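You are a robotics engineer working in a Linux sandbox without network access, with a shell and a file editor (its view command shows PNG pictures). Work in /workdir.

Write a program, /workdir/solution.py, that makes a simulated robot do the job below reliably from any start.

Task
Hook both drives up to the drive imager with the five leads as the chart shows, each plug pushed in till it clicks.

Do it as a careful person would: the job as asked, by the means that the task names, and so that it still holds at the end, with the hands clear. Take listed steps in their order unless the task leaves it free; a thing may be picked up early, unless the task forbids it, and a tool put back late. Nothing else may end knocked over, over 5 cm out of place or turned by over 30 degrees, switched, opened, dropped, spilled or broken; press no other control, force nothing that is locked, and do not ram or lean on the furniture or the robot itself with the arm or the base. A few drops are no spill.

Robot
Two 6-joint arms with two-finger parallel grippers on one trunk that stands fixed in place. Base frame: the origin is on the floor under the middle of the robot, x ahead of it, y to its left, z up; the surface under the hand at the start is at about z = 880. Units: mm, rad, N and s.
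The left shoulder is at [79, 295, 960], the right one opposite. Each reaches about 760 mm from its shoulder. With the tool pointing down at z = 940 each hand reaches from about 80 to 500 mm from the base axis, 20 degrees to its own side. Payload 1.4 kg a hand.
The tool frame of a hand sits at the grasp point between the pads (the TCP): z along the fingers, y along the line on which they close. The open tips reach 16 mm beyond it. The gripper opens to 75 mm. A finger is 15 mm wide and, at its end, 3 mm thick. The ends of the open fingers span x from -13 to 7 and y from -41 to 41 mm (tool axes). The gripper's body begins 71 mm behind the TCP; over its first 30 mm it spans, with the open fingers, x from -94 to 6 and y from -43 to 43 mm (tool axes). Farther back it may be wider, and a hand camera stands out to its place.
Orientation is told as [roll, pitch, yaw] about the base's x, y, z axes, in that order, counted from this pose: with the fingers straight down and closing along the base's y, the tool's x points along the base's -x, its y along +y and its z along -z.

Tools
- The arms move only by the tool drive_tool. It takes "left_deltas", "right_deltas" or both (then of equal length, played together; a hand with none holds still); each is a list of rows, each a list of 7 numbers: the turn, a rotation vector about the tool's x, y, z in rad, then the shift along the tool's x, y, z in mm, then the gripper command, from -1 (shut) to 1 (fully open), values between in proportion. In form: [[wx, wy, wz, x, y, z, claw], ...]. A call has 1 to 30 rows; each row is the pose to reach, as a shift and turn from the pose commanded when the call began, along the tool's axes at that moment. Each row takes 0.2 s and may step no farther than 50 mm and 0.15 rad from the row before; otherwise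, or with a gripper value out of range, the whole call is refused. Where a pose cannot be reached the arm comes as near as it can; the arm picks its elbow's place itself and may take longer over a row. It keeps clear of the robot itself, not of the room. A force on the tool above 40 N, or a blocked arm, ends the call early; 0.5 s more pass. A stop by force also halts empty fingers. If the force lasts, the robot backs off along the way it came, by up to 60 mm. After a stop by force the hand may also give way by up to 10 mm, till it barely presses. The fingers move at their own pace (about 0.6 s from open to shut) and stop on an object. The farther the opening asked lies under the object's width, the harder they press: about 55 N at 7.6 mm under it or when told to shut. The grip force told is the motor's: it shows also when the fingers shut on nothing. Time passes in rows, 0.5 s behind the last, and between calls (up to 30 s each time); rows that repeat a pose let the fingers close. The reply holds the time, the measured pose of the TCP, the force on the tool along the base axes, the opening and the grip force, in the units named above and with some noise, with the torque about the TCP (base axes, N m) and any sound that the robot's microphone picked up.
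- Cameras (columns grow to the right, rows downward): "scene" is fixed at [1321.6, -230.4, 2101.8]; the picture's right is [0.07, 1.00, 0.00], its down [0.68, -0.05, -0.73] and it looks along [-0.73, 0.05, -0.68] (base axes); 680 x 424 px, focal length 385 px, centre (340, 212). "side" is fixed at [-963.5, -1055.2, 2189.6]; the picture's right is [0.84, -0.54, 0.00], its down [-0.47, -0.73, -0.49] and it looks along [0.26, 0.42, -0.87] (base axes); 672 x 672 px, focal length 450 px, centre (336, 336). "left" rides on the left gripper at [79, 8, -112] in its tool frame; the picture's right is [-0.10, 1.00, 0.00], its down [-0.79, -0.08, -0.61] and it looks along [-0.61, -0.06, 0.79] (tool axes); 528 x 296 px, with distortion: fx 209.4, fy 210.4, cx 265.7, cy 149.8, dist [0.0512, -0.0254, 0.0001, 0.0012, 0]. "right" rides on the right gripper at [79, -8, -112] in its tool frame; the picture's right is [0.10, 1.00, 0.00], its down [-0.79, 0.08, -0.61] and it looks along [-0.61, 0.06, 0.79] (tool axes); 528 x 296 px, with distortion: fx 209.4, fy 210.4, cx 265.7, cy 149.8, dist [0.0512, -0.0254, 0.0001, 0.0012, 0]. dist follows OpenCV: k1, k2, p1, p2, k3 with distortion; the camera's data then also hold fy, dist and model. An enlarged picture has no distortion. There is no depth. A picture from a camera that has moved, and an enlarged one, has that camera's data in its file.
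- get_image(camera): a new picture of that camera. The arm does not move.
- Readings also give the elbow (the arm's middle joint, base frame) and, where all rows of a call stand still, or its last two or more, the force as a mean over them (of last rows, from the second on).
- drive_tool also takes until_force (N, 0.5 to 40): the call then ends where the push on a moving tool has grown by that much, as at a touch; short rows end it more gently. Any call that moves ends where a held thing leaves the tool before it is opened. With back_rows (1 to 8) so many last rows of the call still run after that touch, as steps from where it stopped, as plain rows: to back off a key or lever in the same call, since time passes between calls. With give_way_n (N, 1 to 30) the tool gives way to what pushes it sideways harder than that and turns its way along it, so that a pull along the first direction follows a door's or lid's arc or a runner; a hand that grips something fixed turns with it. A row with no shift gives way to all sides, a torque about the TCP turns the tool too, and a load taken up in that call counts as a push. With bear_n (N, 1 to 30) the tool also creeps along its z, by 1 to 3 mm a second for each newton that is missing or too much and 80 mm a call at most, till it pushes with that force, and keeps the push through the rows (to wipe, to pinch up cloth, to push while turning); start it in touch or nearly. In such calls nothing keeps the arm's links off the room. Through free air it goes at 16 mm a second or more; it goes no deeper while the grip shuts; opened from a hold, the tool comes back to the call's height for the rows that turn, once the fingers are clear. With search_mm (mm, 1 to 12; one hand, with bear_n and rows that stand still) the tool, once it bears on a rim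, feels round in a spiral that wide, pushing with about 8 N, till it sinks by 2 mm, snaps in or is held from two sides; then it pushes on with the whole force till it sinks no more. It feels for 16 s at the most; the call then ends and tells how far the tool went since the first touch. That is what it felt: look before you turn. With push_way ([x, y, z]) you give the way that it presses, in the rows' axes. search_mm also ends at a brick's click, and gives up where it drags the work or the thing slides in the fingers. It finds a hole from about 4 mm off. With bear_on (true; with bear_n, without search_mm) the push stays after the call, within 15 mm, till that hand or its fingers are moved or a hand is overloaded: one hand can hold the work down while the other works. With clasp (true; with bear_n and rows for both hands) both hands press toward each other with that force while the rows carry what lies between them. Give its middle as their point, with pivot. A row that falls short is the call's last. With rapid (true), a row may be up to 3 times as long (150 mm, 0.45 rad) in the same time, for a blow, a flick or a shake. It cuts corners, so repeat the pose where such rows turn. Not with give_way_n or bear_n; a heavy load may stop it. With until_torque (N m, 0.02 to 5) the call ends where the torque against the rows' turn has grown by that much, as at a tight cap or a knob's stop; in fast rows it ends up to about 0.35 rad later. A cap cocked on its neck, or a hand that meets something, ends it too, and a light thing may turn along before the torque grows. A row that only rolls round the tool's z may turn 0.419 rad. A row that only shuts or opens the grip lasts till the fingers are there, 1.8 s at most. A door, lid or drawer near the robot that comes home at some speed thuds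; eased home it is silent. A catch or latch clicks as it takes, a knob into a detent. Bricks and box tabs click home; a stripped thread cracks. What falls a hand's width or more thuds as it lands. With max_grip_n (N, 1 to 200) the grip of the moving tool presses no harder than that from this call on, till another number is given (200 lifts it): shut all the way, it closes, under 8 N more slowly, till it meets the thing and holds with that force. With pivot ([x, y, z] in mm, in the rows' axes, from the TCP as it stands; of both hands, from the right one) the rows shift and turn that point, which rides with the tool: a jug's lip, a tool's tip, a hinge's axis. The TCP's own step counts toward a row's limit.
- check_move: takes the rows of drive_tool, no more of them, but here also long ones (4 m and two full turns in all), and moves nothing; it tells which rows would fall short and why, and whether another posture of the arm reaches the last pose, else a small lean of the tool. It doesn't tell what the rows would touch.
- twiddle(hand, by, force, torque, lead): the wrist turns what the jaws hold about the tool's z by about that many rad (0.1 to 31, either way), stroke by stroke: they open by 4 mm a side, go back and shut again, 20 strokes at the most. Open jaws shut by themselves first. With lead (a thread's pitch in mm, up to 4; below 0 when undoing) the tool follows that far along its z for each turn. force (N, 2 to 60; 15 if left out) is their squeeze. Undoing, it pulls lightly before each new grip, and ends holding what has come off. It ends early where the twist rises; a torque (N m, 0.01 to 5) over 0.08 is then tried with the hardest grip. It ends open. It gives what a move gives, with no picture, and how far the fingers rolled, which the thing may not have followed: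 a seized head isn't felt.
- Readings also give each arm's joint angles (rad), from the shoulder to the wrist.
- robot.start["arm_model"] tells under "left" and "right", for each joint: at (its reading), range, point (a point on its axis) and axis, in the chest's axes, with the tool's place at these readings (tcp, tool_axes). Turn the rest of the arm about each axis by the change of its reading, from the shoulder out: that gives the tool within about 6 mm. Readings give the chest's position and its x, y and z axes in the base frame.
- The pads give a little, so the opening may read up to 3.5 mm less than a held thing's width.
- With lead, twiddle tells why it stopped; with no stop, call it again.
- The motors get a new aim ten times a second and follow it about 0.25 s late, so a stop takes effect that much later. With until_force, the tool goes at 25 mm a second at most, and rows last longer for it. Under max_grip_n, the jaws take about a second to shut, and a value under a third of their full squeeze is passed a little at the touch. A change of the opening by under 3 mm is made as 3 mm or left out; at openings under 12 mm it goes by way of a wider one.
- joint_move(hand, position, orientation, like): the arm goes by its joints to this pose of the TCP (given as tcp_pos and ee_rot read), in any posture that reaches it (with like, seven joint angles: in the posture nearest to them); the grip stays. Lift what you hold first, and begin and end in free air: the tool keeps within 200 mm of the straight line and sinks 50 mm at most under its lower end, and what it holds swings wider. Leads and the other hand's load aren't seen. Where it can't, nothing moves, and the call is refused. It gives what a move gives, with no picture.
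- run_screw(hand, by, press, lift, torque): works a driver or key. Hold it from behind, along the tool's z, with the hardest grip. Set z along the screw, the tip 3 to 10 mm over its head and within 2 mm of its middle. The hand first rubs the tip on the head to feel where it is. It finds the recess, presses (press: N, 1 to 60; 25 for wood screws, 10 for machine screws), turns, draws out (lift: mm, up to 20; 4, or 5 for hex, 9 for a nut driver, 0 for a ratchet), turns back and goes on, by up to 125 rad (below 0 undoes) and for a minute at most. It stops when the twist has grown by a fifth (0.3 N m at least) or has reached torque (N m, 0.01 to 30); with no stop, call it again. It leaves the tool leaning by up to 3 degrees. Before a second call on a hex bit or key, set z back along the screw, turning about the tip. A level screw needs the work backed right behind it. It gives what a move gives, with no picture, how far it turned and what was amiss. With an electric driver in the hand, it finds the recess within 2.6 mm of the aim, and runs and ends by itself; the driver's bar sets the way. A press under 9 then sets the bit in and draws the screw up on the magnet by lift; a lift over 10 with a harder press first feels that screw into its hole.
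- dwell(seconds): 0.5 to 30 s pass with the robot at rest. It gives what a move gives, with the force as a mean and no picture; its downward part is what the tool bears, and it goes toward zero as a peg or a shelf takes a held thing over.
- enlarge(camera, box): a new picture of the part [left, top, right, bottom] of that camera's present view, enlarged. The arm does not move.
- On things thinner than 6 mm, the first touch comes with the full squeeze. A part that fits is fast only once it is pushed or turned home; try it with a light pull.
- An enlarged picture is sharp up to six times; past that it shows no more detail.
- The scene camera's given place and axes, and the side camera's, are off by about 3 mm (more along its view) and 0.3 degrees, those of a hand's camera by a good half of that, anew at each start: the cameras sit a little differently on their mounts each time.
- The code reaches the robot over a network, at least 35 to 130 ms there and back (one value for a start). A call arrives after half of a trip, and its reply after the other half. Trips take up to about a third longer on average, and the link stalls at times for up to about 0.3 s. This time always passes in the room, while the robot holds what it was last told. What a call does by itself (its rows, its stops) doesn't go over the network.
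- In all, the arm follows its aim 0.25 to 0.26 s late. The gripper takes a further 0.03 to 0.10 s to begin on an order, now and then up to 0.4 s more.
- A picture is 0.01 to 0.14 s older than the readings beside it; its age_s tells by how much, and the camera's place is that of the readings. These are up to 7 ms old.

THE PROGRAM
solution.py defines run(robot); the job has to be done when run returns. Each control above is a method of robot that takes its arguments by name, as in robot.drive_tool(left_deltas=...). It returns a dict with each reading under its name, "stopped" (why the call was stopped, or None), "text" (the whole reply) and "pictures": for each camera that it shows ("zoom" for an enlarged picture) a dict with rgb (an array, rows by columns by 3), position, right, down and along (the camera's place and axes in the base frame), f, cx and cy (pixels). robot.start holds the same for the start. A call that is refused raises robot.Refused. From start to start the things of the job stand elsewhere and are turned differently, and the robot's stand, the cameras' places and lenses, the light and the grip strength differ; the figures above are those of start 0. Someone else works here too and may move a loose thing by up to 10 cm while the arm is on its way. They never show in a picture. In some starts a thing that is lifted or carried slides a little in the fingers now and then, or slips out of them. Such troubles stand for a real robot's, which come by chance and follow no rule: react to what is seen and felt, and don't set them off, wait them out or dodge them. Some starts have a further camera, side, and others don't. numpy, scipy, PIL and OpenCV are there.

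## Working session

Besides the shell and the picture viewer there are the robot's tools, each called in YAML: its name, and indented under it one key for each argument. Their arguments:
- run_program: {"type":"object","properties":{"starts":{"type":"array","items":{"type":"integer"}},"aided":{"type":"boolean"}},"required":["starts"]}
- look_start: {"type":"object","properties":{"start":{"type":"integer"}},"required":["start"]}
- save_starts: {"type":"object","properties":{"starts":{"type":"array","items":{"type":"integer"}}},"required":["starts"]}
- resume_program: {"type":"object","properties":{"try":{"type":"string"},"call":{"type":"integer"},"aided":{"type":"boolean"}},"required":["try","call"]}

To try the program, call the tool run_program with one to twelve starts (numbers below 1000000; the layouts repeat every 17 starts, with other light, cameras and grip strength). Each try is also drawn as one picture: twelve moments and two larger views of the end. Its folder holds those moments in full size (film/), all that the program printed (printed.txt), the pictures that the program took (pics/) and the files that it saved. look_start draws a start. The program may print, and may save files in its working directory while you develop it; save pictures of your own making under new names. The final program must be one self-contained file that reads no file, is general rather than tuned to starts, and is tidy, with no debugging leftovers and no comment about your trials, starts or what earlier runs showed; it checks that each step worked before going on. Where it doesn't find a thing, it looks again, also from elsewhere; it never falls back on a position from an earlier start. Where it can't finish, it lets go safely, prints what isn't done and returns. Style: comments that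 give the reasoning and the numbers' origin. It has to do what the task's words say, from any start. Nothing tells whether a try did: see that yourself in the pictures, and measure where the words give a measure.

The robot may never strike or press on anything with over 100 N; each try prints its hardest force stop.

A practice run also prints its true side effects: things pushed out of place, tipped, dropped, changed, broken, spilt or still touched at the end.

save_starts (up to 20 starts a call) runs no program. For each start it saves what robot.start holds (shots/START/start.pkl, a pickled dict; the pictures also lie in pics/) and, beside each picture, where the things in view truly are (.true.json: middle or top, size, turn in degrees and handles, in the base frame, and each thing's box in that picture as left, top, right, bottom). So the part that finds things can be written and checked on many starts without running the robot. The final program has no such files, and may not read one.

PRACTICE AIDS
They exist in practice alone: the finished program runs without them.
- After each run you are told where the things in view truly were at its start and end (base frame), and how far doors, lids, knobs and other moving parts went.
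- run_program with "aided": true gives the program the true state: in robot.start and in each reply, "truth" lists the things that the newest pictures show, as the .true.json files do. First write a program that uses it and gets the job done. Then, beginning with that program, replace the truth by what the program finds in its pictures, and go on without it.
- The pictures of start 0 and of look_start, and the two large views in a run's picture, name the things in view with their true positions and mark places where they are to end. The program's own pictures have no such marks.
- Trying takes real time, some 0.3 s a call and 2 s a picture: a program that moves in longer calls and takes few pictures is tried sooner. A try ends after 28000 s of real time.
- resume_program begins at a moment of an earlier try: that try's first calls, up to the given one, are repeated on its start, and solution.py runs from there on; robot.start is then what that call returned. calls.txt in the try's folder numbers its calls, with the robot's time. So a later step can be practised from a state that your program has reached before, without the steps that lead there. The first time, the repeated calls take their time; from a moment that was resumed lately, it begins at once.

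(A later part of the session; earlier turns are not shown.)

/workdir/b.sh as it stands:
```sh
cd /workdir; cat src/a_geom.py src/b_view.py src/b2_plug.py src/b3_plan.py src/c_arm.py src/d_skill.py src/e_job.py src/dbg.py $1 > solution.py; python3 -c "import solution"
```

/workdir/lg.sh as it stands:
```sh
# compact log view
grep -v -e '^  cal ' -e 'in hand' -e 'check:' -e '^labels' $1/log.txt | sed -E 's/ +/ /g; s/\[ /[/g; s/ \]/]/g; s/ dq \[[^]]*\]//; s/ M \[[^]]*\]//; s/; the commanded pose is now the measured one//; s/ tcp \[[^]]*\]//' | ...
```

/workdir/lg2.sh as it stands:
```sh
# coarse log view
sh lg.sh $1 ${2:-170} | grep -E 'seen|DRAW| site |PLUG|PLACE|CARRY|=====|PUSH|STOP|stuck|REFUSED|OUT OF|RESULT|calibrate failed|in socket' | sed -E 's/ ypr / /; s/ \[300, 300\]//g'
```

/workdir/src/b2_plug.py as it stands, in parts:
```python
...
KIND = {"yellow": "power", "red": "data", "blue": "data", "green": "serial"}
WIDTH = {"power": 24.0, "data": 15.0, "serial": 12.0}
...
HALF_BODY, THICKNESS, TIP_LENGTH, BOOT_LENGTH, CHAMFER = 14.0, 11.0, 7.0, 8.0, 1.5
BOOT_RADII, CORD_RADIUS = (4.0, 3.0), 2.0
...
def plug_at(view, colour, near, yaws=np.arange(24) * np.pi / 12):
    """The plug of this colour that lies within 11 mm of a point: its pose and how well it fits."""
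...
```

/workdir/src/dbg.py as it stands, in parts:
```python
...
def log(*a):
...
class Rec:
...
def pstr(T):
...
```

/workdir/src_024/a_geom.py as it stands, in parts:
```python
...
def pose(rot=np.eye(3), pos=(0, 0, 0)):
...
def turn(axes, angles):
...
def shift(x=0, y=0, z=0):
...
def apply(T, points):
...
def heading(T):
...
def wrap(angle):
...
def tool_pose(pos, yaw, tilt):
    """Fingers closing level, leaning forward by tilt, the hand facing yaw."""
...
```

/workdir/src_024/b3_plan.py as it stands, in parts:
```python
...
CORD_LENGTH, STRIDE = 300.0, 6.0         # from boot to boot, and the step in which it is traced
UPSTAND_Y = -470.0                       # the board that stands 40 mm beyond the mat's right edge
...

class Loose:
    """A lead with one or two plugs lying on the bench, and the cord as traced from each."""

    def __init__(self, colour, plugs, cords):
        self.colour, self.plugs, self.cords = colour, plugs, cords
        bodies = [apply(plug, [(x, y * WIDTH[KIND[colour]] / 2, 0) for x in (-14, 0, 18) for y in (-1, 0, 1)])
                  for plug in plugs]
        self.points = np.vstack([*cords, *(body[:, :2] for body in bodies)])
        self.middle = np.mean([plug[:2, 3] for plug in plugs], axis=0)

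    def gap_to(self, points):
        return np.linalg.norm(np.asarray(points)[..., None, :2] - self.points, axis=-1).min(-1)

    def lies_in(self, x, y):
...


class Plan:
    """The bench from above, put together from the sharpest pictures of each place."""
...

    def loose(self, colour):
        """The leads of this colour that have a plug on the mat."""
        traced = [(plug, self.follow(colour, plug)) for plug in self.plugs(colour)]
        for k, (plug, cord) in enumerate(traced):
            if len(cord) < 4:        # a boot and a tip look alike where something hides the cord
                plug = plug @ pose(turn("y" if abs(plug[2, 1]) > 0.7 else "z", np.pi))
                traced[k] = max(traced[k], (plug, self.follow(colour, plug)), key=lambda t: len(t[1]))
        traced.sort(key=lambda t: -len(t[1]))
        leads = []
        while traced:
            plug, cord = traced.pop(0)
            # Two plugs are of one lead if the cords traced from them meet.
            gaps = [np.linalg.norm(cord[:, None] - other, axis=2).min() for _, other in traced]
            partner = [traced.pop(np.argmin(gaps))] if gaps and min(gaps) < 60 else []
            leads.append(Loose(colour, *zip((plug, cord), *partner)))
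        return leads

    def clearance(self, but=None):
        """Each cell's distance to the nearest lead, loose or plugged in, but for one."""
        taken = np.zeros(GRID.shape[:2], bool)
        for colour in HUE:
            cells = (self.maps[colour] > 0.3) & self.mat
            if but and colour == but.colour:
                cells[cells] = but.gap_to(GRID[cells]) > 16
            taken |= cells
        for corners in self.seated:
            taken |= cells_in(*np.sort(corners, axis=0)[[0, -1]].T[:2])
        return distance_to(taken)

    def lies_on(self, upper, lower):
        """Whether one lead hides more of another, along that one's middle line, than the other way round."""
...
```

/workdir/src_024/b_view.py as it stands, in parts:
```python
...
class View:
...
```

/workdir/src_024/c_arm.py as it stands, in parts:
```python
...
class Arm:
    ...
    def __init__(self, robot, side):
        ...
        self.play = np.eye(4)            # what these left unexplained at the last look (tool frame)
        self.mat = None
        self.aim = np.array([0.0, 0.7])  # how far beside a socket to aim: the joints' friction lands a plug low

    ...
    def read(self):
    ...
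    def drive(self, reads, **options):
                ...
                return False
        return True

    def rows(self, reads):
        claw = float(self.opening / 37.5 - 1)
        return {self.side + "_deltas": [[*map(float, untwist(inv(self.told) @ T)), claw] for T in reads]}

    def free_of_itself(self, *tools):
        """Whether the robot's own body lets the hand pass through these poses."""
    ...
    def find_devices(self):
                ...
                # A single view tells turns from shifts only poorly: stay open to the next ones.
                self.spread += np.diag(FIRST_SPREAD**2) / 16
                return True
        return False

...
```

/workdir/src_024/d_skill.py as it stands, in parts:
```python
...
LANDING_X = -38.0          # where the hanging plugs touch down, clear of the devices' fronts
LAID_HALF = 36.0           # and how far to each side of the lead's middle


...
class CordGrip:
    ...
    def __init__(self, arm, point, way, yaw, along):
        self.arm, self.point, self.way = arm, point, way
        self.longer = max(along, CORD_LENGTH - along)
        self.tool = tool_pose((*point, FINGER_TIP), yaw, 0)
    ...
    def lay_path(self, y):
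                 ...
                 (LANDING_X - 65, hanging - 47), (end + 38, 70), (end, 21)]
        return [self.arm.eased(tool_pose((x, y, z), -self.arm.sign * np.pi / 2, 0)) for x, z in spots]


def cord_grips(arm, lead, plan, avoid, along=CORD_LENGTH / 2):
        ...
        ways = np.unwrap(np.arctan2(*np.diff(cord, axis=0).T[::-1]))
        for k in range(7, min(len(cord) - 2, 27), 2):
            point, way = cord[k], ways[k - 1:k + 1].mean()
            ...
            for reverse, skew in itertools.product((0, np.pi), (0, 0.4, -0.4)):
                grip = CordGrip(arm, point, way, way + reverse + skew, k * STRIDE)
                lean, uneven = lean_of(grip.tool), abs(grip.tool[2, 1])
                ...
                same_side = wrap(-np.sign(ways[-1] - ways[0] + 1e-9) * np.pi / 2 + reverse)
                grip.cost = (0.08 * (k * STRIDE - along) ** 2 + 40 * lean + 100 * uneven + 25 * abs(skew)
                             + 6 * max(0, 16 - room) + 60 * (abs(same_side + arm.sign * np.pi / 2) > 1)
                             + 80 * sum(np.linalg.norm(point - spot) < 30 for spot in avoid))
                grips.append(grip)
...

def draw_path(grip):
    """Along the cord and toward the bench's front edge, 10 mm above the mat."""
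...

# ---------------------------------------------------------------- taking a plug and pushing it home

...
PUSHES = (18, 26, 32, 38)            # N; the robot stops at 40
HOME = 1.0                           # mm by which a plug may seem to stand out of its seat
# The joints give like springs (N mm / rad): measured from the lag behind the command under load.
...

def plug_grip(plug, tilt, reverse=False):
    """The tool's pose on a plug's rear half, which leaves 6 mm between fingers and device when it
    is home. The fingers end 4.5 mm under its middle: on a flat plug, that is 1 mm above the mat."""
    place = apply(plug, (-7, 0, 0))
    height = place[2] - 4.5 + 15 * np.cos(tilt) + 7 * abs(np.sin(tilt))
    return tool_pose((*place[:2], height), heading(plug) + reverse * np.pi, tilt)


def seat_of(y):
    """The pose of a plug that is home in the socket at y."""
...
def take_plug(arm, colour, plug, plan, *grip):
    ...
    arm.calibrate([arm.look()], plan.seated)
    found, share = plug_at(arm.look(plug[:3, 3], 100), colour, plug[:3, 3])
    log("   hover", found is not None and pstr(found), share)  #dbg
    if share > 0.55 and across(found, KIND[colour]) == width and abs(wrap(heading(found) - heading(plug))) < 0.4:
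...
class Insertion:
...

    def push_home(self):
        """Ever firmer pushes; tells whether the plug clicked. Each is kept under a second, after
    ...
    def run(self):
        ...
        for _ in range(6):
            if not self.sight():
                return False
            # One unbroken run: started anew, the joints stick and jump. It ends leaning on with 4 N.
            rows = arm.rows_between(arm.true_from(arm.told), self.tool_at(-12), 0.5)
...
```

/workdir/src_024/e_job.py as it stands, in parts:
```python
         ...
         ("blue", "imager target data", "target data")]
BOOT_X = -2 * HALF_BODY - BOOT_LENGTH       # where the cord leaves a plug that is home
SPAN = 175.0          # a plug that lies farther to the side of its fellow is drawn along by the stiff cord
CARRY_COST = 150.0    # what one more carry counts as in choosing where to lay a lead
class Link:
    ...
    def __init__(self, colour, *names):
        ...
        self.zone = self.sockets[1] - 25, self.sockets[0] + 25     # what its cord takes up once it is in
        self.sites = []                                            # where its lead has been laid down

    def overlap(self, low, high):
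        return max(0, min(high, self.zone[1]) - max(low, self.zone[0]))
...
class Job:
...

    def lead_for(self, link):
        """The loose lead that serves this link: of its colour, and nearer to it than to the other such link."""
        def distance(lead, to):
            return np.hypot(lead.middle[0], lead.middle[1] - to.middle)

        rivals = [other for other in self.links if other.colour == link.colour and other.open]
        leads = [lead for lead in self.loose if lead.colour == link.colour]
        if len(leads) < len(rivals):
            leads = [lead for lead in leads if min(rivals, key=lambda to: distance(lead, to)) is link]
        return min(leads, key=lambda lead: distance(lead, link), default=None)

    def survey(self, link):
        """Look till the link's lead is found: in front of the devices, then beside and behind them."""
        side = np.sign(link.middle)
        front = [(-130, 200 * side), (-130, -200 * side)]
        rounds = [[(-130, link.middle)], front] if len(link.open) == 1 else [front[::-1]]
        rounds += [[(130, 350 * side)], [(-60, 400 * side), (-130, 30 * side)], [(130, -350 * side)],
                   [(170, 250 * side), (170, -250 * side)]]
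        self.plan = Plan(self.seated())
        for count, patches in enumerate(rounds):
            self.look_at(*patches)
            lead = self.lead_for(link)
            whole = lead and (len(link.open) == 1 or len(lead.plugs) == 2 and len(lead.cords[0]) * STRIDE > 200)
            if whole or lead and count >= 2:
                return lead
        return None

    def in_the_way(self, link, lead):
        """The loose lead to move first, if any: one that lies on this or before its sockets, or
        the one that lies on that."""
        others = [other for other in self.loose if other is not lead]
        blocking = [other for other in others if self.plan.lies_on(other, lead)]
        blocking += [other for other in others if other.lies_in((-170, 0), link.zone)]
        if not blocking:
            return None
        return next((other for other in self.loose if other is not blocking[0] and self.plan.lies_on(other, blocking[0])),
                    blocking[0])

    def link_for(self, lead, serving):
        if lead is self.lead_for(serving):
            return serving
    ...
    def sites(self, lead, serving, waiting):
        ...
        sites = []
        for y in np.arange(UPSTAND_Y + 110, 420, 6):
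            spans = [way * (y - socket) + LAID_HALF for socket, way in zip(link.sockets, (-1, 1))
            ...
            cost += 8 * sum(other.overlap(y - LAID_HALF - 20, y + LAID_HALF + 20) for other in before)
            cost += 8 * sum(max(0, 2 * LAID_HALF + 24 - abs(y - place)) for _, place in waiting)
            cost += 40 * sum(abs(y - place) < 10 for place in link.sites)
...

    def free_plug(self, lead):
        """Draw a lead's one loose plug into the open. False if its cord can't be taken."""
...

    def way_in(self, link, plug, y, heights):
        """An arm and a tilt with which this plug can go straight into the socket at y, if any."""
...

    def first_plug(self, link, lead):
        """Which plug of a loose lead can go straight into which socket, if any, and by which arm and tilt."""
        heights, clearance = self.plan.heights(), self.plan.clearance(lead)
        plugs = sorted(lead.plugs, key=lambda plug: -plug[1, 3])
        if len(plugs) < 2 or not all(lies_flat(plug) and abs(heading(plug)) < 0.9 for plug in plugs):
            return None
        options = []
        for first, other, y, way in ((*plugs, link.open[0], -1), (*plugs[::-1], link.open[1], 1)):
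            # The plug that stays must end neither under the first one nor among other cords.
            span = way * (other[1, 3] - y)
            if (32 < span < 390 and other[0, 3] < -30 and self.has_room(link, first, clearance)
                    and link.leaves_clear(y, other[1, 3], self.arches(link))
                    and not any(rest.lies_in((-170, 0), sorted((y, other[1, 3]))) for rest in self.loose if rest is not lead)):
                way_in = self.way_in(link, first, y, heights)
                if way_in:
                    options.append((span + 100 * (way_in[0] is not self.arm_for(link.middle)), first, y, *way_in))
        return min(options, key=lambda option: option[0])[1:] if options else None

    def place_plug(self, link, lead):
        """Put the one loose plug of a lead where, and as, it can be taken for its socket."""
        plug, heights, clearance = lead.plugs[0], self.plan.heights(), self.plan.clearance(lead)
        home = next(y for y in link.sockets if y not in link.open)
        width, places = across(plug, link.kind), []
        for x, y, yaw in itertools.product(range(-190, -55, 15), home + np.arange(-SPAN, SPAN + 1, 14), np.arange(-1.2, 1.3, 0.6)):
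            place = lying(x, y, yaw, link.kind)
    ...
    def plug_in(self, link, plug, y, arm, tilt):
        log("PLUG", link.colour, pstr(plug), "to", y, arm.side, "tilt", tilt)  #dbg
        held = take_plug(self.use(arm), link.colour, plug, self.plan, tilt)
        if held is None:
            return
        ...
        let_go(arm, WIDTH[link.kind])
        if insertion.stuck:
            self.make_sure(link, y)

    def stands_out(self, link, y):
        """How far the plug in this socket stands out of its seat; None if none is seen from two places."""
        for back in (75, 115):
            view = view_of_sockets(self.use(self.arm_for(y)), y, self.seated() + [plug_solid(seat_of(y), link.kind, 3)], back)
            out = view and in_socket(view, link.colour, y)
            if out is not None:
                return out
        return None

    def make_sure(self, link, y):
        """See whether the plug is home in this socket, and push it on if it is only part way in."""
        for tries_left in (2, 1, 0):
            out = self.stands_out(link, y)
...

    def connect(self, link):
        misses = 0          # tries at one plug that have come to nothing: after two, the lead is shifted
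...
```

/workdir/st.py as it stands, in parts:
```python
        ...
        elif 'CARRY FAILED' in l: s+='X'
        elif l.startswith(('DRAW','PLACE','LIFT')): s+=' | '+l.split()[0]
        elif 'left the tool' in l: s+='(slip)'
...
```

View /workdir/v/m.png

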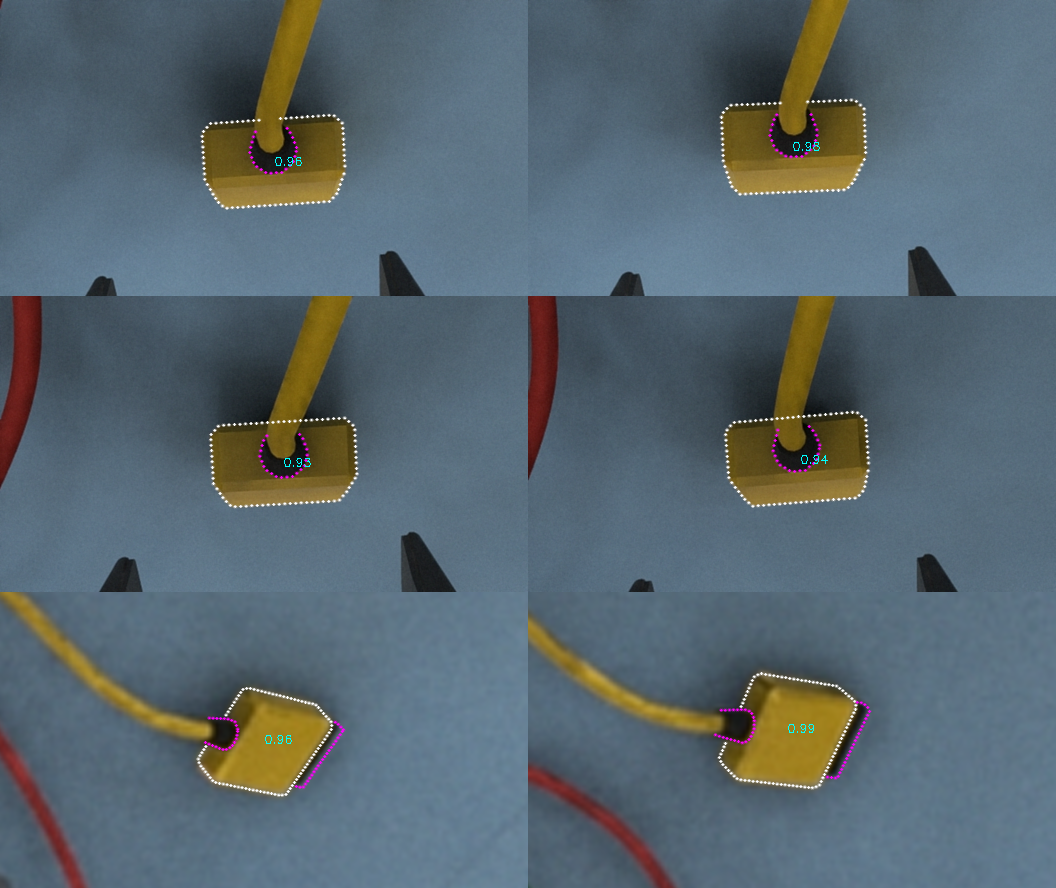

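```bash
cd /workdir; cat > ed.py <<'EOF'
def sub(f,a,b):
    s=open(f).read(); assert s.count(a)==1,(f,a,s.count(a)); open(f,'w').write(s.replace(a,b))
def between(f,a,b,new):
    s=open(f).read(); assert s.count(a)==1,(f,a,s.count(a)); i=s.index(a); j=s.index(b,i+1) if b else len(s); open(f,'w').write(s[:i]+new+s[j:])
EOF
python3 - <<'EOF'
from ed import *
f='src/b3_plan.py'
between(f,'class Loose:','    def gap_to','''class Loose:
    """A lead that isn't in at both ends: the plugs that are seen on the bench, and its cord as traced
    from each. Where no plug is seen, this much cord is unseen before the trace begins."""

    def __init__(self, colour, plugs, cords, unseen=0.0):
        self.colour, self.plugs, self.cords, self.unseen = colour, plugs, cords, unseen
        bodies = [apply(plug, [(x, y * WIDTH[KIND[colour]] / 2, 0) for x in (-14, 0, 18) for y in (-1, 0, 1)])
                  for plug in plugs]
        self.points = np.vstack([*cords, *(body[:, :2] for body in bodies)])
        self.middle = np.mean([plug[:2, 3] for plug in plugs] or [cords[0][0]], axis=0)

''')
between(f,'    def loose(self, colour):','    def clearance','''    def loose(self, colour):
        """The leads of this colour that have a plug on the mat."""
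        traced = [(plug, self.follow(colour, plug)) for plug in self.plugs(colour)]
        for k, (plug, cord) in enumerate(traced):
            if len(cord) < 4:        # a boot and a tip look alike where something hides the cord
                plug = plug @ pose(turn("y" if abs(plug[2, 1]) > 0.7 else "z", np.pi))
                traced[k] = max(traced[k], (plug, self.follow(colour, plug)), key=lambda t: len(t[1]))
        traced.sort(key=lambda t: -len(t[1]))
        # Two plugs are of one lead if the cords traced from them meet, the more so at their boots.
        pairs = []
        for i, k in itertools.combinations(range(len(traced)), 2):
            gaps = np.linalg.norm(traced[i][1][:, None] - traced[k][1], axis=2)
            if gaps.min() < 60:
                pairs.append((gaps.min() + 0.2 * (gaps[0].min() + gaps[:, 0].min()), (i, k)))
        leads, free = [], set(range(len(traced)))
        for group in [pair for _, pair in sorted(pairs)] + [(k,) for k in sorted(free)]:
            if free.issuperset(group):
                free.difference_update(group)
                leads.append(Loose(colour, *zip(*(traced[k] for k in group))))
        return leads

    def trailing(self, colour, plug):
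        """The lead that has this plug in a socket, from its cord alone; None if too little of it shows.
        The plug stands above the bench, so the plan has it displaced along the camera's ray."""
        view = self.views[0]
        cord = self.follow(colour, pose(plug[:3, :3], view.on_level(view.project(plug[:3, 3]), CORD_RADIUS)))
        seen = STRIDE * (len(cord) - 1)
        return Loose(colour, [], [cord[::-1]], max(0, CORD_LENGTH - seen)) if seen > CORD_LENGTH / 2 else None

''')
f='src/d_skill.py'
sub(f,'''LAID_HALF = 36.0           # and how far to each side of the lead's middle
''','''LAID_HALF = 39.0           # and how far to each side of the lead's middle
BOOT_X = -2 * HALF_BODY - BOOT_LENGTH       # where the cord leaves a plug that is home
''')
sub(f,'''        self.arm, self.point, self.way = arm, point, way
''','''        self.arm, self.point, self.way, self.along = arm, point, way, along
''')
sub(f,'''        return [self.arm.eased(tool_pose((x, y, z), -self.arm.sign * np.pi / 2, 0)) for x, z in spots]
''','''        y += 8 * self.arm.sign                            # it hangs that far toward the fingers' front
        return [self.arm.eased(tool_pose((x, y, z), -self.arm.sign * np.pi / 2, 0)) for x, z in spots]

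    def draw_path(self):
        """Along the cord and toward the bench's front edge, 10 mm above the mat. The stiff cord tries
        to straighten, and would spring a plug that got near that edge over it."""
        way = np.array([np.cos(self.way) - 1.0, np.sin(self.way)])
        end = np.maximum(self.point + 45 * way / np.linalg.norm(way), (min(-215, self.point[0]), UPSTAND_Y + 90))
        return [self.arm.eased(shift(*(end - self.point), 10) @ self.tool)]

    def swing_path(self, home, bend):
        """For a lead that is in the socket at home: up till its loose plug hangs, round till the cord
        has bent that far from straight out (rad, to the left), and down as cord is paid out. The
        shares of the cord's length are those of the curve that it takes up when left alone."""
        length, way = CORD_LENGTH - self.along, np.array([-np.cos(bend), np.sin(bend)])
        end = np.array([BOOT_X - 0.68 * length, home + 0.33 * length * np.sign(bend)])
        turned = -bend - wrap(self.way)
        spots = [(0.7 * self.point + 0.3 * end, 60, 0), (end, 110, turned / 2), (end + 40 * way, 105, turned),
                 (end + 30 * way, 65, turned), (end, 21, turned)]
        return [self.arm.eased(tool_pose((*spot, z), heading(self.tool) + np.pi + by, 0)) for spot, z, by in spots]
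''')
sub(f,'for k in range(7, min(len(cord) - 2, 27), 2):','for k in range(3 if lead.unseen > 20 else 7, min(len(cord) - 2, 27), 2):')
sub(f,'way + reverse + skew, k * STRIDE)','way + reverse + skew, lead.unseen + k * STRIDE)')
sub(f,'''                grip.cost = (0.08 * (k * STRIDE - along) ** 2 + 40 * lean + 100 * uneven + 25 * abs(skew)
                             + 6 * max(0, 16 - room) + 60 * (abs(same_side + arm.sign * np.pi / 2) > 1)
''','''                # Fingers that lean or stand uneven get only a shallow hold on a cord.
                grip.cost = (0.08 * (grip.along - along) ** 2 + 40 * lean + 500 * max(0, lean - 0.3) + 300 * uneven
                             + 25 * abs(skew) + 6 * max(0, 16 - room) + 60 * (abs(same_side + arm.sign * np.pi / 2) > 1)
''')
between(f,'def draw_path(grip):','# ---------------------------------------------------------------- taking','''def draw(lead, grip, path):
    """Move a lead's loose end by its cord."""
    if pinch(lead, grip):
        grip.arm.move(*path, speed=0.35)
    release_cord(grip.arm)


''')
sub(f,'HOME = 1.0                           # mm by which a plug may seem to stand out of its seat',
      'HOME = 1.4                           # mm by which a plug that is home may seem to stand out of its seat')
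between(f,'def plug_grip(','def seat_of','''def plug_grip(plug, tilt, reverse=False):
    """The tool's pose on a plug's rear half, which leaves 6 mm between fingers and device when it
    is home. The fingers end 4.5 mm under its middle: on a flat plug, that is 1 mm above the mat."""
    pitch = np.clip(-np.arcsin(plug[2, 0]), -0.25, 0.6)
    return (pose(turn("ZY", [heading(plug), pitch]), plug[:3, 3])
            @ tool_pose((-7, 0, -4.5 + 15 * np.cos(tilt) + 7 * np.sin(tilt)), reverse * np.pi, tilt))


''')
sub(f,'''    found, share = plug_at(arm.look(plug[:3, 3], 100), colour, plug[:3, 3])
''','''    found, share = plug_at(arm.look(plug[:3, 3], 100), colour, plug[:3, 3], heading(plug) + np.linspace(-0.3, 0.3, 5))
''')
sub(f,'''    def push_home(self):''','''    def well_held(self):
        """Whether the plug, which may slide or turn in the fingers, can still go home without
        the fingers' meeting the device, or the hand camera's meeting the cords."""
        tool = self.tool_at(TIP_LENGTH)
        points = apply(tool, hand_points(WIDTH[KIND[self.colour]]))
        return lean_of(tool) < 1.0 and points[points[:, 2] < IMAGER_TOP, 0].max(initial=-99) < -0.5

    def push_home(self):''')
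sub(f,'''                return True
        return False

    def back_off''','''                return True
            # A plug that has got no deeper is on the rim, where a firmer push would turn it.
            if self.depth() < 1.2 and not (self.sight() and self.depth() > 1.2):
                break
        return False

    def back_off''')
sub(f,'''            if not self.sight():
                return False
            # One unbroken''','''            if not (self.sight() and self.well_held()):
                return False
            # One unbroken''')
f='src/e_job.py'
sub(f,'''BOOT_X = -2 * HALF_BODY - BOOT_LENGTH       # where the cord leaves a plug that is home
''','')
sub(f,'''    def overlap(self''','''    def home(self):
        """The socket that has its plug, while the other is open."""
        return next(y for y in self.sockets if y not in self.open)

    def overlap(self''')
between(f,'    def lead_for(self, link):','    def link_for','''    def lead_for(self, link):
        """The loose lead that serves this link: of its colour, and nearer to it than to the other such link."""
        def distance(lead, to):
            if len(to.open) == 1:
                return lead.gap_to((BOOT_X, to.home())) + 200 * len(lead.plugs) - 400
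            return np.hypot(lead.middle[0], lead.middle[1] - to.middle)

        rivals = [other for other in self.links if other.colour == link.colour and other.open]
        leads = [lead for lead in self.loose if lead.colour == link.colour]
        if len(leads) < len(rivals):
            leads = [lead for lead in leads if min(rivals, key=lambda to: distance(lead, to)) is link]
        return min(leads, key=lambda lead: distance(lead, link), default=None)

    def survey(self, link):
        """Look till the link's lead is found: in front of the devices, then beside and behind them."""
        side = np.sign(link.middle)
        self.plan = Plan(self.seated())
        for count, patches in enumerate([
                [(-130, -200 * side), (-130, 200 * side)], [(130, 350 * side)], [(-60, 400 * side), (-130, 30 * side)],
                [(130, -350 * side)], [(-60, -400 * side), (170, 250 * side), (170, -250 * side)]]):
            self.look_at(*patches)
            lead = self.lead_for(link)
            if lead and (count >= 2 or len(lead.plugs) == 2 and len(lead.cords[0]) * STRIDE > 200):
                return lead
        return None

    def survey_loose_end(self, link):
        """Look for a lead's second plug; if none shows, go by the cord that leaves its first."""
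        self.plan = Plan(self.seated())
        for patches in ([(-130, link.middle)], [(-130, link.home() - 170), (-130, link.home() + 170)]):
            self.look_at(*patches)
            lead = self.lead_for(link)
            if lead and np.hypot(*lead.middle - (BOOT_X, link.home())) < CORD_LENGTH + 30:
                return lead
        self.plan = Plan(self.seated())
        self.look_at((-130, link.home()))
        return self.plan.trailing(link.colour, seat_of(link.home()))

    def uppermost(self, lead):
        """The loose lead that lies on this one, or on that in turn; this one if none does."""
        for _ in range(2):
            lead = next((other for other in self.loose if other is not lead and self.plan.lies_on(other, lead)), lead)
        return lead

''')
sub(f,'for y in np.arange(UPSTAND_Y + 110, 420, 6):','for y in np.arange(UPSTAND_Y + 110, 430, 6):')
sub(f,'max(0, 2 * LAID_HALF + 24 - abs(y - place))','max(0, 2 * LAID_HALF + 50 - abs(y - place))')
between(f,'    def free_plug(self, lead):','    def way_in','''    def shift_loose_end(self, link, lead):
        """Move a lead's loose end by its cord: low along the bench if another cord may run over the
        plug, else through the air to the open side. False if the cord can't be taken."""
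        home, heights = link.home(), self.plan.heights()
        covered = lead.plugs and not self.has_room(link, lead.plugs[0], self.plan.clearance(lead))
        options = []
        for grip in [grip for arm in self.arms for grip in cord_grips(arm, lead, self.plan, self.avoid, along=70)]:
            options.append((grip.cost + (0 if covered else 400), grip, grip.draw_path()))
            for bend in () if covered else (2.0, -2.0, 1.6, -1.6):
                clear = link.leaves_clear(home, home + SPAN * np.sign(bend), self.arches(link))
                cost = 200 * (not clear) + 40 * abs(bend + wrap(grip.way)) - 100 * (abs(bend) - 2)
                options.append((grip.cost + cost, grip, grip.swing_path(home, bend)))
        for _, grip, path in sorted(options, key=lambda option: option[0]):
            if (all(grip.arm.slack(T) > -0.02 and keeps_clear(heights, T, 30) for T in path)
                    and self.use(grip.arm).free_of_itself(shift(z=130) @ grip.tool, grip.tool, *path)):
                log("DRAW" if len(path) == 1 else "SWING", lead.colour, grip.arm.side, grip.point, grip.along, pstr(path[-1]))  #dbg
                draw(lead, grip, path)
                self.avoid.append(grip.point)
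                return True
        log("NO DRAW", len(options))  #dbg
        return False

''')
between(f,'    def first_plug(','    def place_plug','''    def first_plug(self, link, lead):
        """Which plug of a loose lead can go straight into which socket, if any, and by which arm and tilt."""
        heights = self.plan.heights()
        plugs = sorted(lead.plugs, key=lambda plug: -plug[1, 3])
        if len(plugs) < 2 or not all(lies_flat(plug) and abs(heading(plug)) < 0.9 for plug in plugs):
            return None
        clearance, options = self.plan.clearance(lead), []
        for first, other, y, way in ((*plugs, link.open[0], -1), (*plugs[::-1], link.open[1], 1)):
            # The plug that stays must end neither under the first one nor among other cords.
            span = way * (other[1, 3] - y)
            if (32 < span < 390 and other[0, 3] < -30 and self.has_room(link, first, clearance)
                    and link.leaves_clear(y, other[1, 3], self.arches(link))):
                way_in = self.way_in(link, first, y, heights)
                if way_in:
                    cost = span + 100 * (way_in[0] is not self.arm_for(link.middle))
                    options.append((cost + CARRY_COST * len(self.in_the_way(link, lead, y)), first, y, *way_in))
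        return min(options, key=lambda option: option[0])[1:] if options else None

    def in_the_way(self, link, lead, y):
        """The other loose leads that lie before this link's sockets, or between its lead and the one at y."""
        ys = [*link.zone, y, *(plug[1, 3] for plug in lead.plugs)]
        return [other for other in self.loose if other is not lead and other.lies_in((-170, 0), (min(ys), max(ys)))]

''')
sub(f,'''        home = next(y for y in link.sockets if y not in link.open)
        width, places = across(plug, link.kind), []
''','''        home, width, places = link.home(), across(plug, link.kind), []
''')
between(f,'    def stands_out(','    def make_sure','''    def stands_out(self, link, y):
        """How far the plug in this socket stands out of its seat; None if none is seen there. Unless it
        is plainly home, it is seen from a second place too."""
        seen = []
        for back in (75, 115):
            view = view_of_sockets(self.use(self.arm_for(y)), y, self.seated() + [plug_solid(seat_of(y), link.kind, 3)], back)
            seen += [out for out in [view and in_socket(view, link.colour, y)] if out is not None]
            if seen and seen[0] < HOME / 2:
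                break
        return np.mean(seen) if seen else None

''')
between(f,'    def connect(self, link):',None,'''    def first_end(self, link, stubborn):
        """One step toward getting a lead's first plug in. False if there is nothing to try."""
        lead = self.survey(link)
        if lead is None:
            return False
        step = self.first_plug(link, lead)
        in_the_way = self.in_the_way(link, lead, step[1]) if step else []
        for other in [self.uppermost(lead)] * (self.uppermost(lead) is not lead) + [lead] * (stubborn or not step) + in_the_way:
            if self.move_lead(self.uppermost(other), link):
                return True
        if step:
            self.plug_in(link, *step)
        return bool(step)

    def second_end(self, link, stubborn):
        """One step toward getting a lead's second plug in. False if there is nothing to try."""
        lead = self.survey_loose_end(link)
        if lead is None:
            return False
        if not lead.plugs:
            return self.shift_loose_end(link, lead)
        plug, y = lead.plugs[0], link.open[0]
        if (stubborn or not self.has_room(link, plug, self.plan.clearance(lead))) and self.shift_loose_end(link, lead):
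            return True
        way_in = self.way_in(link, plug, y, self.plan.heights())
        if way_in:
            self.plug_in(link, plug, y, *way_in)
            return True
        return self.place_plug(link, lead) or self.shift_loose_end(link, lead)

    def connect(self, link):
        """Work on a link till both its plugs are in. Every step begins with a fresh look, so what has
        slipped or been moved is simply found again. A plug that fails twice is laid down anew."""
        for _ in range(14):
            if not link.open:
                return
            stubborn, link.misses = link.misses >= 2, link.misses % 2
            if not (self.first_end if len(link.open) == 2 else self.second_end)(link, stubborn):
                return

    def do(self):
        """Connect all links and see that every plug is home; go over what isn't twice more."""
        for _ in range(3):
            if not all(arm.oriented or self.use(arm).find_devices() for arm in self.arms):
                continue
            for link in self.links:
                log("=====", link.names)  #dbg
                self.connect(link)
            for y, link in sorted((y, link) for link in self.links for y in link.sockets):
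                self.make_sure(link, y)
            if not any(link.open for link in self.links):
                return


def run(robot):
    robot = Rec(robot)  #dbg
    job = Job(robot)
    for arm in job.arms:
        arm.park()
    job.do()
    for arm in job.arms:
        arm.park()
    log("RESULT", [link.open for link in job.links])  #dbg
    for link in job.links:
        for name, y in zip(link.names, link.sockets):
            if y in link.open:
                print(f"Not done: the {link.colour} lead is not home in the {name} socket.")
''')
sub(f,'''        self.sites = []                                            # where its lead has been laid down
''','''        self.sites = []                                            # where its lead has been laid down
        self.misses = 0                                            # tries in a row that got no plug in
''')
sub(f,'''        held = take_plug(self.use(arm), link.colour, plug, self.plan, tilt)
''','''        link.misses += 1
        held = take_plug(self.use(arm), link.colour, plug, self.plan, tilt)
''')
sub(f,'''        if insertion.stuck:
            self.make_sure(link, y)
''','''        if insertion.stuck:
            self.make_sure(link, y)
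        link.misses *= y in link.open
''')
f='src/c_arm.py'
sub(f,'''        self.mat = None
''','''        self.mat, self.oriented = None, False   # the mat's hue in its camera, and whether it has found the devices
''')
sub(f,'''                self.spread += np.diag(FIRST_SPREAD**2) / 16
''','''                self.spread += np.diag(FIRST_SPREAD**2) / 16
                self.oriented = True
''')
EOF
sed -i "s/'DRAW','PLACE','LIFT'/'DRAW','PLACE','SWING'/" st.py; sed -i 's/seen|DRAW|/seen|DRAW|SWING|/' lg2.sh
cat > x6.py <<'EOF'


def run(robot):
    robot = Rec(robot)
    robot.start = dict(robot.start); 
    first = {s: robot.get_image(camera=s) for s in ("left", "right")}
    robot.start["pictures"] = {s: first[s]["pictures"][s] for s in first}
    job = Job(robot)
    for arm in job.arms:
        arm.in_step = False
        arm.travel(arm.tool()) if False else None
        arm.park()
    for arm in job.arms: job.use(arm).find_devices()
    for k, o in STATE.items(): job.links[k].open = o
    for k in WORK: job.connect(job.links[k])
    for arm in job.arms:
        arm.park()
    log("RESULT", [link.open for link in job.links])
EOF
(cat x6.py; echo 'STATE={0:[],1:[],2:[249.0]}; WORK=[2]') > x7.py; sh b.sh x7.py; grep -n -A3 -B3 '^ *52[0-9] ' runs/024_start0/calls.txt | head -30; python3 - <<'EOF'
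import json
for l in open('/workdir/runs/024_start0/rec.jsonl'):
    r=json.loads(l)
    if 515<r['n']<530: print(r['n'],r['call'],r['r'].get('clock'),list(r['kw'])[:1],r['r'].get('right_tcp_pos'),r['r'].get('left_tcp_pos'))
EOF
```

```text
517-517 851.9 s drive_tool
518-518 852.9 s drive_tool
519-519 854.6 s drive_tool
520:520 855.8 s drive_tool
521:521 857.5 s drive_tool
522:522 861.6 s drive_tool
523:523 863.6 s drive_tool
524:524 863.7 s enlarge
525:525 863.8 s enlarge
526:526 865.3 s drive_tool
527:527 865.3 s enlarge
528:528 867.3 s drive_tool
529:529 867.4 s enlarge
530-530 867.5 s enlarge
531-531 869.0 s drive_tool
532-532 869.0 s enlarge
516 drive_tool 850.3 ['right_deltas'] [294.2, 207.3, 759.6] [235.3, 373.4, 1141.3]
517 drive_tool 851.9 ['right_deltas'] [299.1, 203.8, 759.2] [235.3, 373.4, 1141.3]
518 drive_tool 852.9 ['right_deltas'] [296.7, 200.7, 761.6] [235.3, 373.4, 1141.3]
519 drive_tool 854.6 ['right_deltas'] [253.5, 176.4, 759.9] [235.3, 373.4, 1141.4]
520 drive_tool 855.8 ['right_deltas'] [253.5, 177.0, 762.0] [235.3, 373.4, 1141.4]
521 drive_tool 857.5 ['right_deltas'] [252.6, 177.1, 862.4] [235.3, 373.4, 1141.4]
522 drive_tool 861.6 ['right_deltas'] [232.3, -372.9, 1136.6] [235.3, 373.4, 1141.5]
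523 drive_tool 863.6 ['left_deltas'] [232.2, -372.7, 1137.3] [277.0, 230.1, 999.3]
524 enlarge None ['camera'] None None
525 enlarge None ['camera'] None None
526 drive_tool 865.3 ['left_deltas'] [232.2, -372.7, 1137.3] [277.7, 230.1, 999.2]
527 enlarge None ['camera'] None None
528 drive_tool 867.3 ['left_deltas'] [232.2, -372.7, 1137.3] [278.2, 261.7, 1000.8]
529 enlarge None ['camera'] None None
```

```bash
cd /workdir; sed -i 's/arm.travel(arm.tool()) if False else None/arm.travel(arm.tool())/' x6.py; (cat x6.py; echo 'STATE={0:[],1:[],2:[249.0]}; WORK=[2]') > x7.py; sh b.sh x7.py
```

```text
(no output)
```

resume_program:
  try: "024_start0"
  call: 522

```text
start 0: the program crashed; ended at 904 s after 36 calls; force stops 0; side effects: none; picture: runs/025_start0/film.png
truly, at the start (base frame, mm): red data lead middle [343.0, -98.0, 743.0]; red data plug middle [401.0, -21.0, 745.0], turned -54.0 degrees; red data plug middle [434.0, -66.0, 745.0], turned -54.0 degrees; yellow power lead middle [353.0, 335.0, 743.0]; yellow power plug middle [445.0, 365.0, 745.0], turned -89.0 degrees; yellow power plug middle [446.0, 309.0, 745.0], turned -89.0 degrees; green serial lead middle [287.0, 84.0, 743.0]; green serial plug middle [383.0, 95.0, 745.0], turned -100.0 degrees; green serial plug middle [373.0, 40.0, 745.0], turned -100.0 degrees; yellow power lead middle [618.0, -260.0, 743.0]; yellow power plug middle [686.0, -191.0, 745.0], turned -61.0 degrees; yellow power plug middle [713.0, -240.0, 745.0], turned -61.0 degrees; blue data lead middle [309.0, 179.0, 743.0]; blue data plug middle [401.0, 209.0, 745.0], turned -89.0 degrees; blue data plug middle [402.0, 153.0, 745.0], turned -89.0 degrees; laser printer cord middle [584.0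, -566.0, 937.0]
truly, at the end (base frame, mm): red data lead middle [382.0, 193.0, 759.0]; red data plug middle [466.0, 275.0, 776.0], turned -90.0 degrees; red data plug middle [465.0, 109.0, 776.0], turned -93.0 degrees; yellow power lead middle [309.0, 131.0, 750.0]; yellow power plug middle [222.0, 137.0, 657.0], turned 38.0 degrees; yellow power plug middle [466.0, 155.0, 776.0], turned -90.0 degrees; green serial lead middle [384.0, 155.0, 758.0]; green serial plug middle [466.0, 242.0, 776.0], turned -89.0 degrees; green serial plug middle [466.0, 69.0, 776.0], turned -92.0 degrees; yellow power lead middle [618.0, -260.0, 743.0]; yellow power plug middle [686.0, -191.0, 745.0], turned -61.0 degrees; yellow power plug middle [713.0, -240.0, 745.0], turned -61.0 degrees; blue data lead middle [313.0, -223.0, 743.0]; blue data plug middle [407.0, -257.0, 745.0], turned -92.0 degrees; laser printer plug middle [630.0, -483.0, 1000.0], turned 0.0 degrees
  r = _umath_linalg.det(a, signature=signature)
Traceback (most recent call last):
  File "solution.py", line 1787, in run
    for k in WORK: job.connect(job.links[k])
                   ~~~~~~~~~~~^^^^^^^^^^^^^^
  File "solution.py", line 1675, in connect
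    if not (self.first_end if len(link.open) == 2 else self.second_end)(link, stubborn):
           ~~~~~~~~~~~~~~~~~~~~~~~~~~~~~~~~~~~~~~~~~~~~~~~~~~~~~~~~~~~~^^^^^^^^^^^^^^^^
  File "solution.py", line 1658, in second_end
    return self.shift_loose_end(link, lead)
           ~~~~~~~~~~~~~~~~~~~~^^^^^^^^^^^^
  File "solution.py", line 1516, in shift_loose_end
    options.append((grip.cost + (0 if covered else 400), grip, grip.draw_path()))
                                                               ~~~~~~~~~~~~~~^^
  File "solution.py", line 978, in draw_path
    return [self.arm.eased(shift(*(end - self.point), 10) @ self.tool)]
            ~~~~~~~~~~~~~~^^^^^^^^^^^^^^^^^^^^^^^^^^^^^^^^^^^^^^^^^^^^
  File "solution.py", line 736, in eased
    q, stretch = self.joints_for(tool)
                 ~~~~~~~~~~~~~~~^^^^^^
  File "solution.py", line 714, in joints_for
    q, stretch = inverse(self.sign, shift(*self.errors[6:9]) @ tool @ inv(self.play))
                 ~~~~~~~^^^^^^^^^^^^^^^^^^^^^^^^^^^^^^^^^^^^^^^^^^^^^^^^^^^^^^^^^^^^^
  File "solution.py", line 96, in inverse
    pitch, lean, roll = Rotation.from_matrix(turn("z", -swing) @ T[:3, :3] @ DOWN).as_euler("YXZ")
                        ~~~~~~~~~~~~~~~~~~~~^^^^^^^^^^^^^^^^^^^^^^^^^^^^^^^^^^^^^^
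  File "scipy/spatial/transform/_rotation.pyx", line 1159, in scipy.spatial.transform._rotation.Rotation.from_matrix
numpy.linalg.LinAlgError: SVD did not converge
```

```bash
cd /workdir; sed -i 's/np.cos(self.way) - 1.0, np.sin/np.cos(self.way) - 1.1, np.sin/' src/d_skill.py; python3 - <<'EOF'
from ed import *
sub('src/e_job.py','''            options.append((grip.cost + (0 if covered else 400), grip, grip.draw_path()))
''','''            path = grip.draw_path()
            if np.linalg.norm(path[0][:2, 3] - grip.tool[:2, 3]) > 20:
                options.append((grip.cost + (0 if covered else 400), grip, path))
''')
EOF
sh b.sh x7.py
```

```text
(no output)
```

resume_program:
  try: "024_start0"
  call: 522

```text
start 0: the program ran to its end; ended at 1360 s after 377 calls; force stops 0; side effects: none; picture: runs/026_start0/film.png
truly, at the start (base frame, mm): red data lead middle [343.0, -98.0, 743.0]; red data plug middle [401.0, -21.0, 745.0], turned -54.0 degrees; red data plug middle [434.0, -66.0, 745.0], turned -54.0 degrees; yellow power lead middle [353.0, 335.0, 743.0]; yellow power plug middle [445.0, 365.0, 745.0], turned -89.0 degrees; yellow power plug middle [446.0, 309.0, 745.0], turned -89.0 degrees; green serial lead middle [287.0, 84.0, 743.0]; green serial plug middle [383.0, 95.0, 745.0], turned -100.0 degrees; green serial plug middle [373.0, 40.0, 745.0], turned -100.0 degrees; yellow power lead middle [618.0, -260.0, 743.0]; yellow power plug middle [686.0, -191.0, 745.0], turned -61.0 degrees; yellow power plug middle [713.0, -240.0, 745.0], turned -61.0 degrees; blue data lead middle [309.0, 179.0, 743.0]; blue data plug middle [401.0, 209.0, 745.0], turned -89.0 degrees; blue data plug middle [402.0, 153.0,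 745.0], turned -89.0 degrees; laser printer cord middle [584.0, -566.0, 937.0]
truly, at the end (base frame, mm): red data lead middle [382.0, 192.0, 759.0]; red data plug middle [466.0, 275.0, 776.0], turned -90.0 degrees; red data plug middle [465.0, 109.0, 776.0], turned -93.0 degrees; yellow power lead middle [339.0, 180.0, 764.0]; yellow power plug middle [289.0, 264.0, 745.0], turned -147.0 degrees; yellow power plug middle [466.0, 155.0, 776.0], turned -89.0 degrees; green serial lead middle [384.0, 156.0, 758.0]; green serial plug middle [466.0, 242.0, 776.0], turned -89.0 degrees; green serial plug middle [466.0, 69.0, 776.0], turned -92.0 degrees; yellow power lead middle [618.0, -260.0, 743.0]; yellow power plug middle [686.0, -191.0, 745.0], turned -61.0 degrees; yellow power plug middle [713.0, -240.0, 745.0], turned -61.0 degrees; blue data lead middle [313.0, -223.0, 743.0]; blue data plug middle [407.0, -257.0, 745.0], turned -92.0 degrees; laser printer plug middle [630.0, -483.0, 1000.0], turned 0.0 degrees
```

```bash
cd /workdir; sh lg.sh runs/026_start0 170 | grep -v short | head -70
```

```text
RESYNC [0. -0.1 0.]
RESYNC [0. -0. -0.5]
19 seen 
31 seen blue (-73,-324,-1) (-74,-255,3) [300, 168]
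36 seen 
SWING yellow left [-232.77 48.95] 66.0 [-195.1 167.2 21.] ypr [65.4 0. 180.]
 cord offset -3.5 0.8824017
45 down left [-234.8 45.8 17.8] [-22.9 -0.2 -0.1] cmd-read [-0.6 0.6 -12.] F [1. 0.5 0.7] w 21.9 0.0 
46 shut left [-234.1 45.7 17.5] [-22.8 -0.4 0.1] cmd-read [-1.3 0.7 -11.8] F [-0.8 0.3 1.2] w 2.4 54.6 
56 seen yellow (-197,186,161) [252]
PLACE yellow [-197.3 186.9 5.3] ypr [162. -0.6 -2.8] to [-190. 181. 5.5] ypr [68.8 0. 0.] left [0.0, True] 0
 hover [-196.4 184.6 7.2] ypr [162.3 -4.8 0.1] 0.831081081081081
65 down left [-190.2 183.7 27.8] [-17.7 5. -0.1] cmd-read [-0.6 1. -16.7] F [-1.1 -0.6 4.9] w 34.2 0.1 
71 seen yellow (-184,188,164) [240]
PLACE yellow [-184.4 188.5 5.3] ypr [164.2 -0.6 -1.1] to [-190. 195. 5.5] ypr [68.8 0. 0.] left [0.3, True] 0
 hover [-184.9 187.1 6.5] ypr [164.1 -1.5 -0.] 0.875
81 down left [-176.8 184.8 18.1] [-15.9 -16. -0.1] cmd-read [-3. 0.8 -12.4] F [0.4 0.2 1.3] w 34.2 0.1 
82 shut left [-177.3 185. 18.2] [-15.9 -15.8 -0.] cmd-read [-2.5 0.6 -12.4] F [-0.5 1.2 1.6] w 23.3 54.7 
97 seen yellow (-191,194,130) [270]
PLACE yellow [-191.2 194.4 6.2] ypr [130.8 -0.8 -0.8] to [-190. 195. 5.5] ypr [68.8 0. 0.] left [0.3, True] 0
 hover [-190.3 192.7 6.4] ypr [130.7 0.3 0.2] 0.8503401360544217
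107 down left [-185.9 185.8 18.] [-49.5 -17.5 0.4] cmd-read [-2. 0.3 -11.7] F [0.3 -0.2 1.3] w 34.2 0.1 
108 shut left [-186.3 185.6 18.] [-49.3 -17.7 0.1] cmd-read [-1.6 0.5 -11.7] F [0.6 0.5 1.1] w 23.0 55.2 
123 seen yellow (-190,198,129) [264]
PLACE yellow [-190.7 198.5 6.1] ypr [129. -0.6 -0.5] to [-190. 195. 5.5] ypr [68.8 0. 0.] left [0.3, True] 0
 hover [-189.2 196.7 6.5] ypr [129. 0.5 -0.1] 0.8680555555555556
133 down left [-184.1 191.4 18.4] [-51.1 -17.5 0.4] cmd-read [-1.4 -0.7 -11.8] F [-0.8 0.6 2.2] w 33.8 0.1 
134 shut left [-183.4 191.7 18.2] [-51.1 -17.8 0.4] cmd-read [-2.1 -1. -11.7] F [0.8 0.1 0.8] w 23.1 55.2 
149 seen yellow (-190,198,128) [264]
PLACE yellow [-190.2 198.7 5.8] ypr [128.8 -1.4 0.4] to [-190. 195. 5.5] ypr [68.8 0. 0.] left [0.3, True] 0
 hover [-189.2 197.6 6.1] ypr [128.6 0.3 0.1] 0.8698630136986302
159 down left [-187.1 191.8 17.5] [-51.3 -17.3 0.1] cmd-read [-1. 0. -11.5] F [-0.9 1.2 4.] w 34.2 0.0 
160 shut left [-186.1 191.7 17.4] [-51.3 -17.6 0.2] cmd-read [-2. 0.1 -11.5] F [-1.1 0.7 2.7] w 23.1 54.7 
175 seen yellow (-189,196,126) [270]
PLACE yellow [-189.2 196.1 6.] ypr [126.1 -0.8 -0.6] to [-190. 195. 5.5] ypr [68.8 0. 0.] left [0.3, True] 0
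 hover [-187.8 194.3 6.1] ypr [125.9 0.5 -0.] 0.8698630136986302
185 down left [-183.4 189. 17.4] [-54. -17.8 0.2] cmd-read [-2.7 -0.2 -11.3] F [-0.8 0. 3.9] w 34.0 0.0 
186 shut left [-183.8 188.5 17.4] [-53.9 -17.9 0.1] cmd-read [-2.3 0.3 -11.3] F [-1.5 -1. 3.2] w 23.1 55.0 
201 seen yellow (-191,198,126) [270]
PLACE yellow [-191.1 198.7 5.9] ypr [126.9 -0.7 -1.2] to [-190. 195. 5.5] ypr [68.8 0. 0.] left [0.3, True] 0
 hover [-190. 197.5 6.] ypr [126.6 0.3 -0.2] 0.8620689655172413
211 down left [-187.7 192.7 18.1] [-53.5 -17.6 0.] cmd-read [-2. -0. -12.1] F [0.6 0.2 0.7] w 33.7 0.0 
212 shut left [-187.8 192.5 17.9] [-53.5 -17.7 0.2] cmd-read [-1.9 0.2 -12.] F [0.2 0.4 1.9] w 23.0 55.7 
227 seen yellow (-189,198,126) [264]
PLACE yellow [-189.4 198. 5.7] ypr [126.4 -1.1 -3.9] to [-190. 195. 5.5] ypr [68.8 0. 0.] left [0.3, True] 0
 hover [-188.4 196.8 5.4] ypr [126.7 0.5 -0.7] 0.8561643835616438
237 down left [-187. 192.4 17.1] [-53.3 -17.6 0.2] cmd-read [-2.7 -1.2 -11.7] F [-1. -0.7 4.2] w 34.2 0.0 
238 shut left [-187. 191.9 17.1] [-53.3 -17.7 0.4] cmd-read [-2.7 -0.7 -11.7] F [-0.6 -0.9 4.5] w 23.1 54.8 
253 seen yellow (-190,198,122) [270]
PLACE yellow [-190.9 198.1 5.8] ypr [122.4 -1.1 -1.8] to [-190. 195. 5.5] ypr [68.8 0. 0.] left [0.3, True] 0
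 hover [-190.4 197.3 5.6] ypr [121.9 0.3 -0.1] 0.863013698630137
263 down left [-185.9 192.6 17.1] [-58.3 -17.4 0.4] cmd-read [-3.8 -0.7 -11.4] F [0.3 0.7 1.8] w 34.5 0.3 
264 shut left [-185.4 192.5 17.2] [-58.3 -17.5 0.4] cmd-read [-4.3 -0.6 -11.5] F [0.3 -0.9 2.] w 23.1 55.1 
279 seen yellow (-186,198,121) [264]
PLACE yellow [-186.1 198.2 10.] ypr [121.5 6.8 -12.7] to [-190. 195. 5.5] ypr [68.8 0. 0.] left [0.3, True] 0
 hover [-185.7 197.6 5.8] ypr [122.5 0.6 -0.1] 0.8611111111111112
289 down left [-183.1 190.5 17.2] [-57.6 -18.1 -0.1] cmd-read [-3.4 0.7 -11.4] F [-0.4 0.5 4.1] w 34.3 0.0 
290 shut left [-181.5 191.4 17.5] [-57.6 -18.2 0.1] cmd-read [-5. -0.2 -11.7] F [0.9 -0.6 2.4] w 23.0 54.7 
304 seen yellow (-187,200,122) [264]
PLACE yellow [-187.6 200.3 5.7] ypr [123. -0.7 -1.5] to [-190. 195. 5.5] ypr [68.8 0. 0.] left [0.3, True] 0
 hover [-185.8 198.7 6.] ypr [122.8 0.5 -0.3] 0.8698630136986302
314 down left [-182.4 195.2 17.6] [-57.3 -17.7 0.4] cmd-read [-3.5 -0.8 -11.8] F [-1.2 0.4 3.5] w 34.3 0.1 
315 shut left [-181.9 195.4 17.7] [-57.3 -17.6 0.4] cmd-read [-4. -1. -11.9] F [0.7 0.6 0.6] w 23.0 55.3 
330 seen yellow (-191,199,123) [270]
PLACE yellow [-191.7 199.3 5.4] ypr [123.1 -1.3 -5.2] to [-190. 195. 5.5] ypr [68.8 0. 0.] left [0.3, True] 0
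 hover [-191.1 198. 5.5] ypr [122.4 0.5 -0.3] 0.8482758620689655
340 down left [-187.1 187.2 17.3] [-57.4 -17.5 -0.] cmd-read [-4.4 -1.3 -11.7] F [-0.8 0.8 2.4] w 33.7 0.0 
341 shut left [-186.3 187.3 17.2] [-57.4 -17.6 0.1] cmd-read [-5.2 -1.4 -11.6] F [0. 0.2 2.2] w 23.1 54.9 
356 seen yellow (-187,200,122) [264]
PLACE yellow [-187.2 200.7 5.7] ypr [122.7 -0.6 -2.6] to [-190. 195. 5.5] ypr [68.8 0. 0.] left [0.3, True] 0
```

```bash
cd /workdir; python3 pic.py runs/026_start0 3 0.9 p36 p56 p97 33 53 94
```

```text
['runs/026_start0/plan036.png', 'runs/026_start0/plan056.png', 'runs/026_start0/plan097.png', 'runs/026_start0/pics/609_zoom.png', 'runs/026_start0/pics/630_zoom.png', 'runs/026_start0/pics/672_zoom.png']
```

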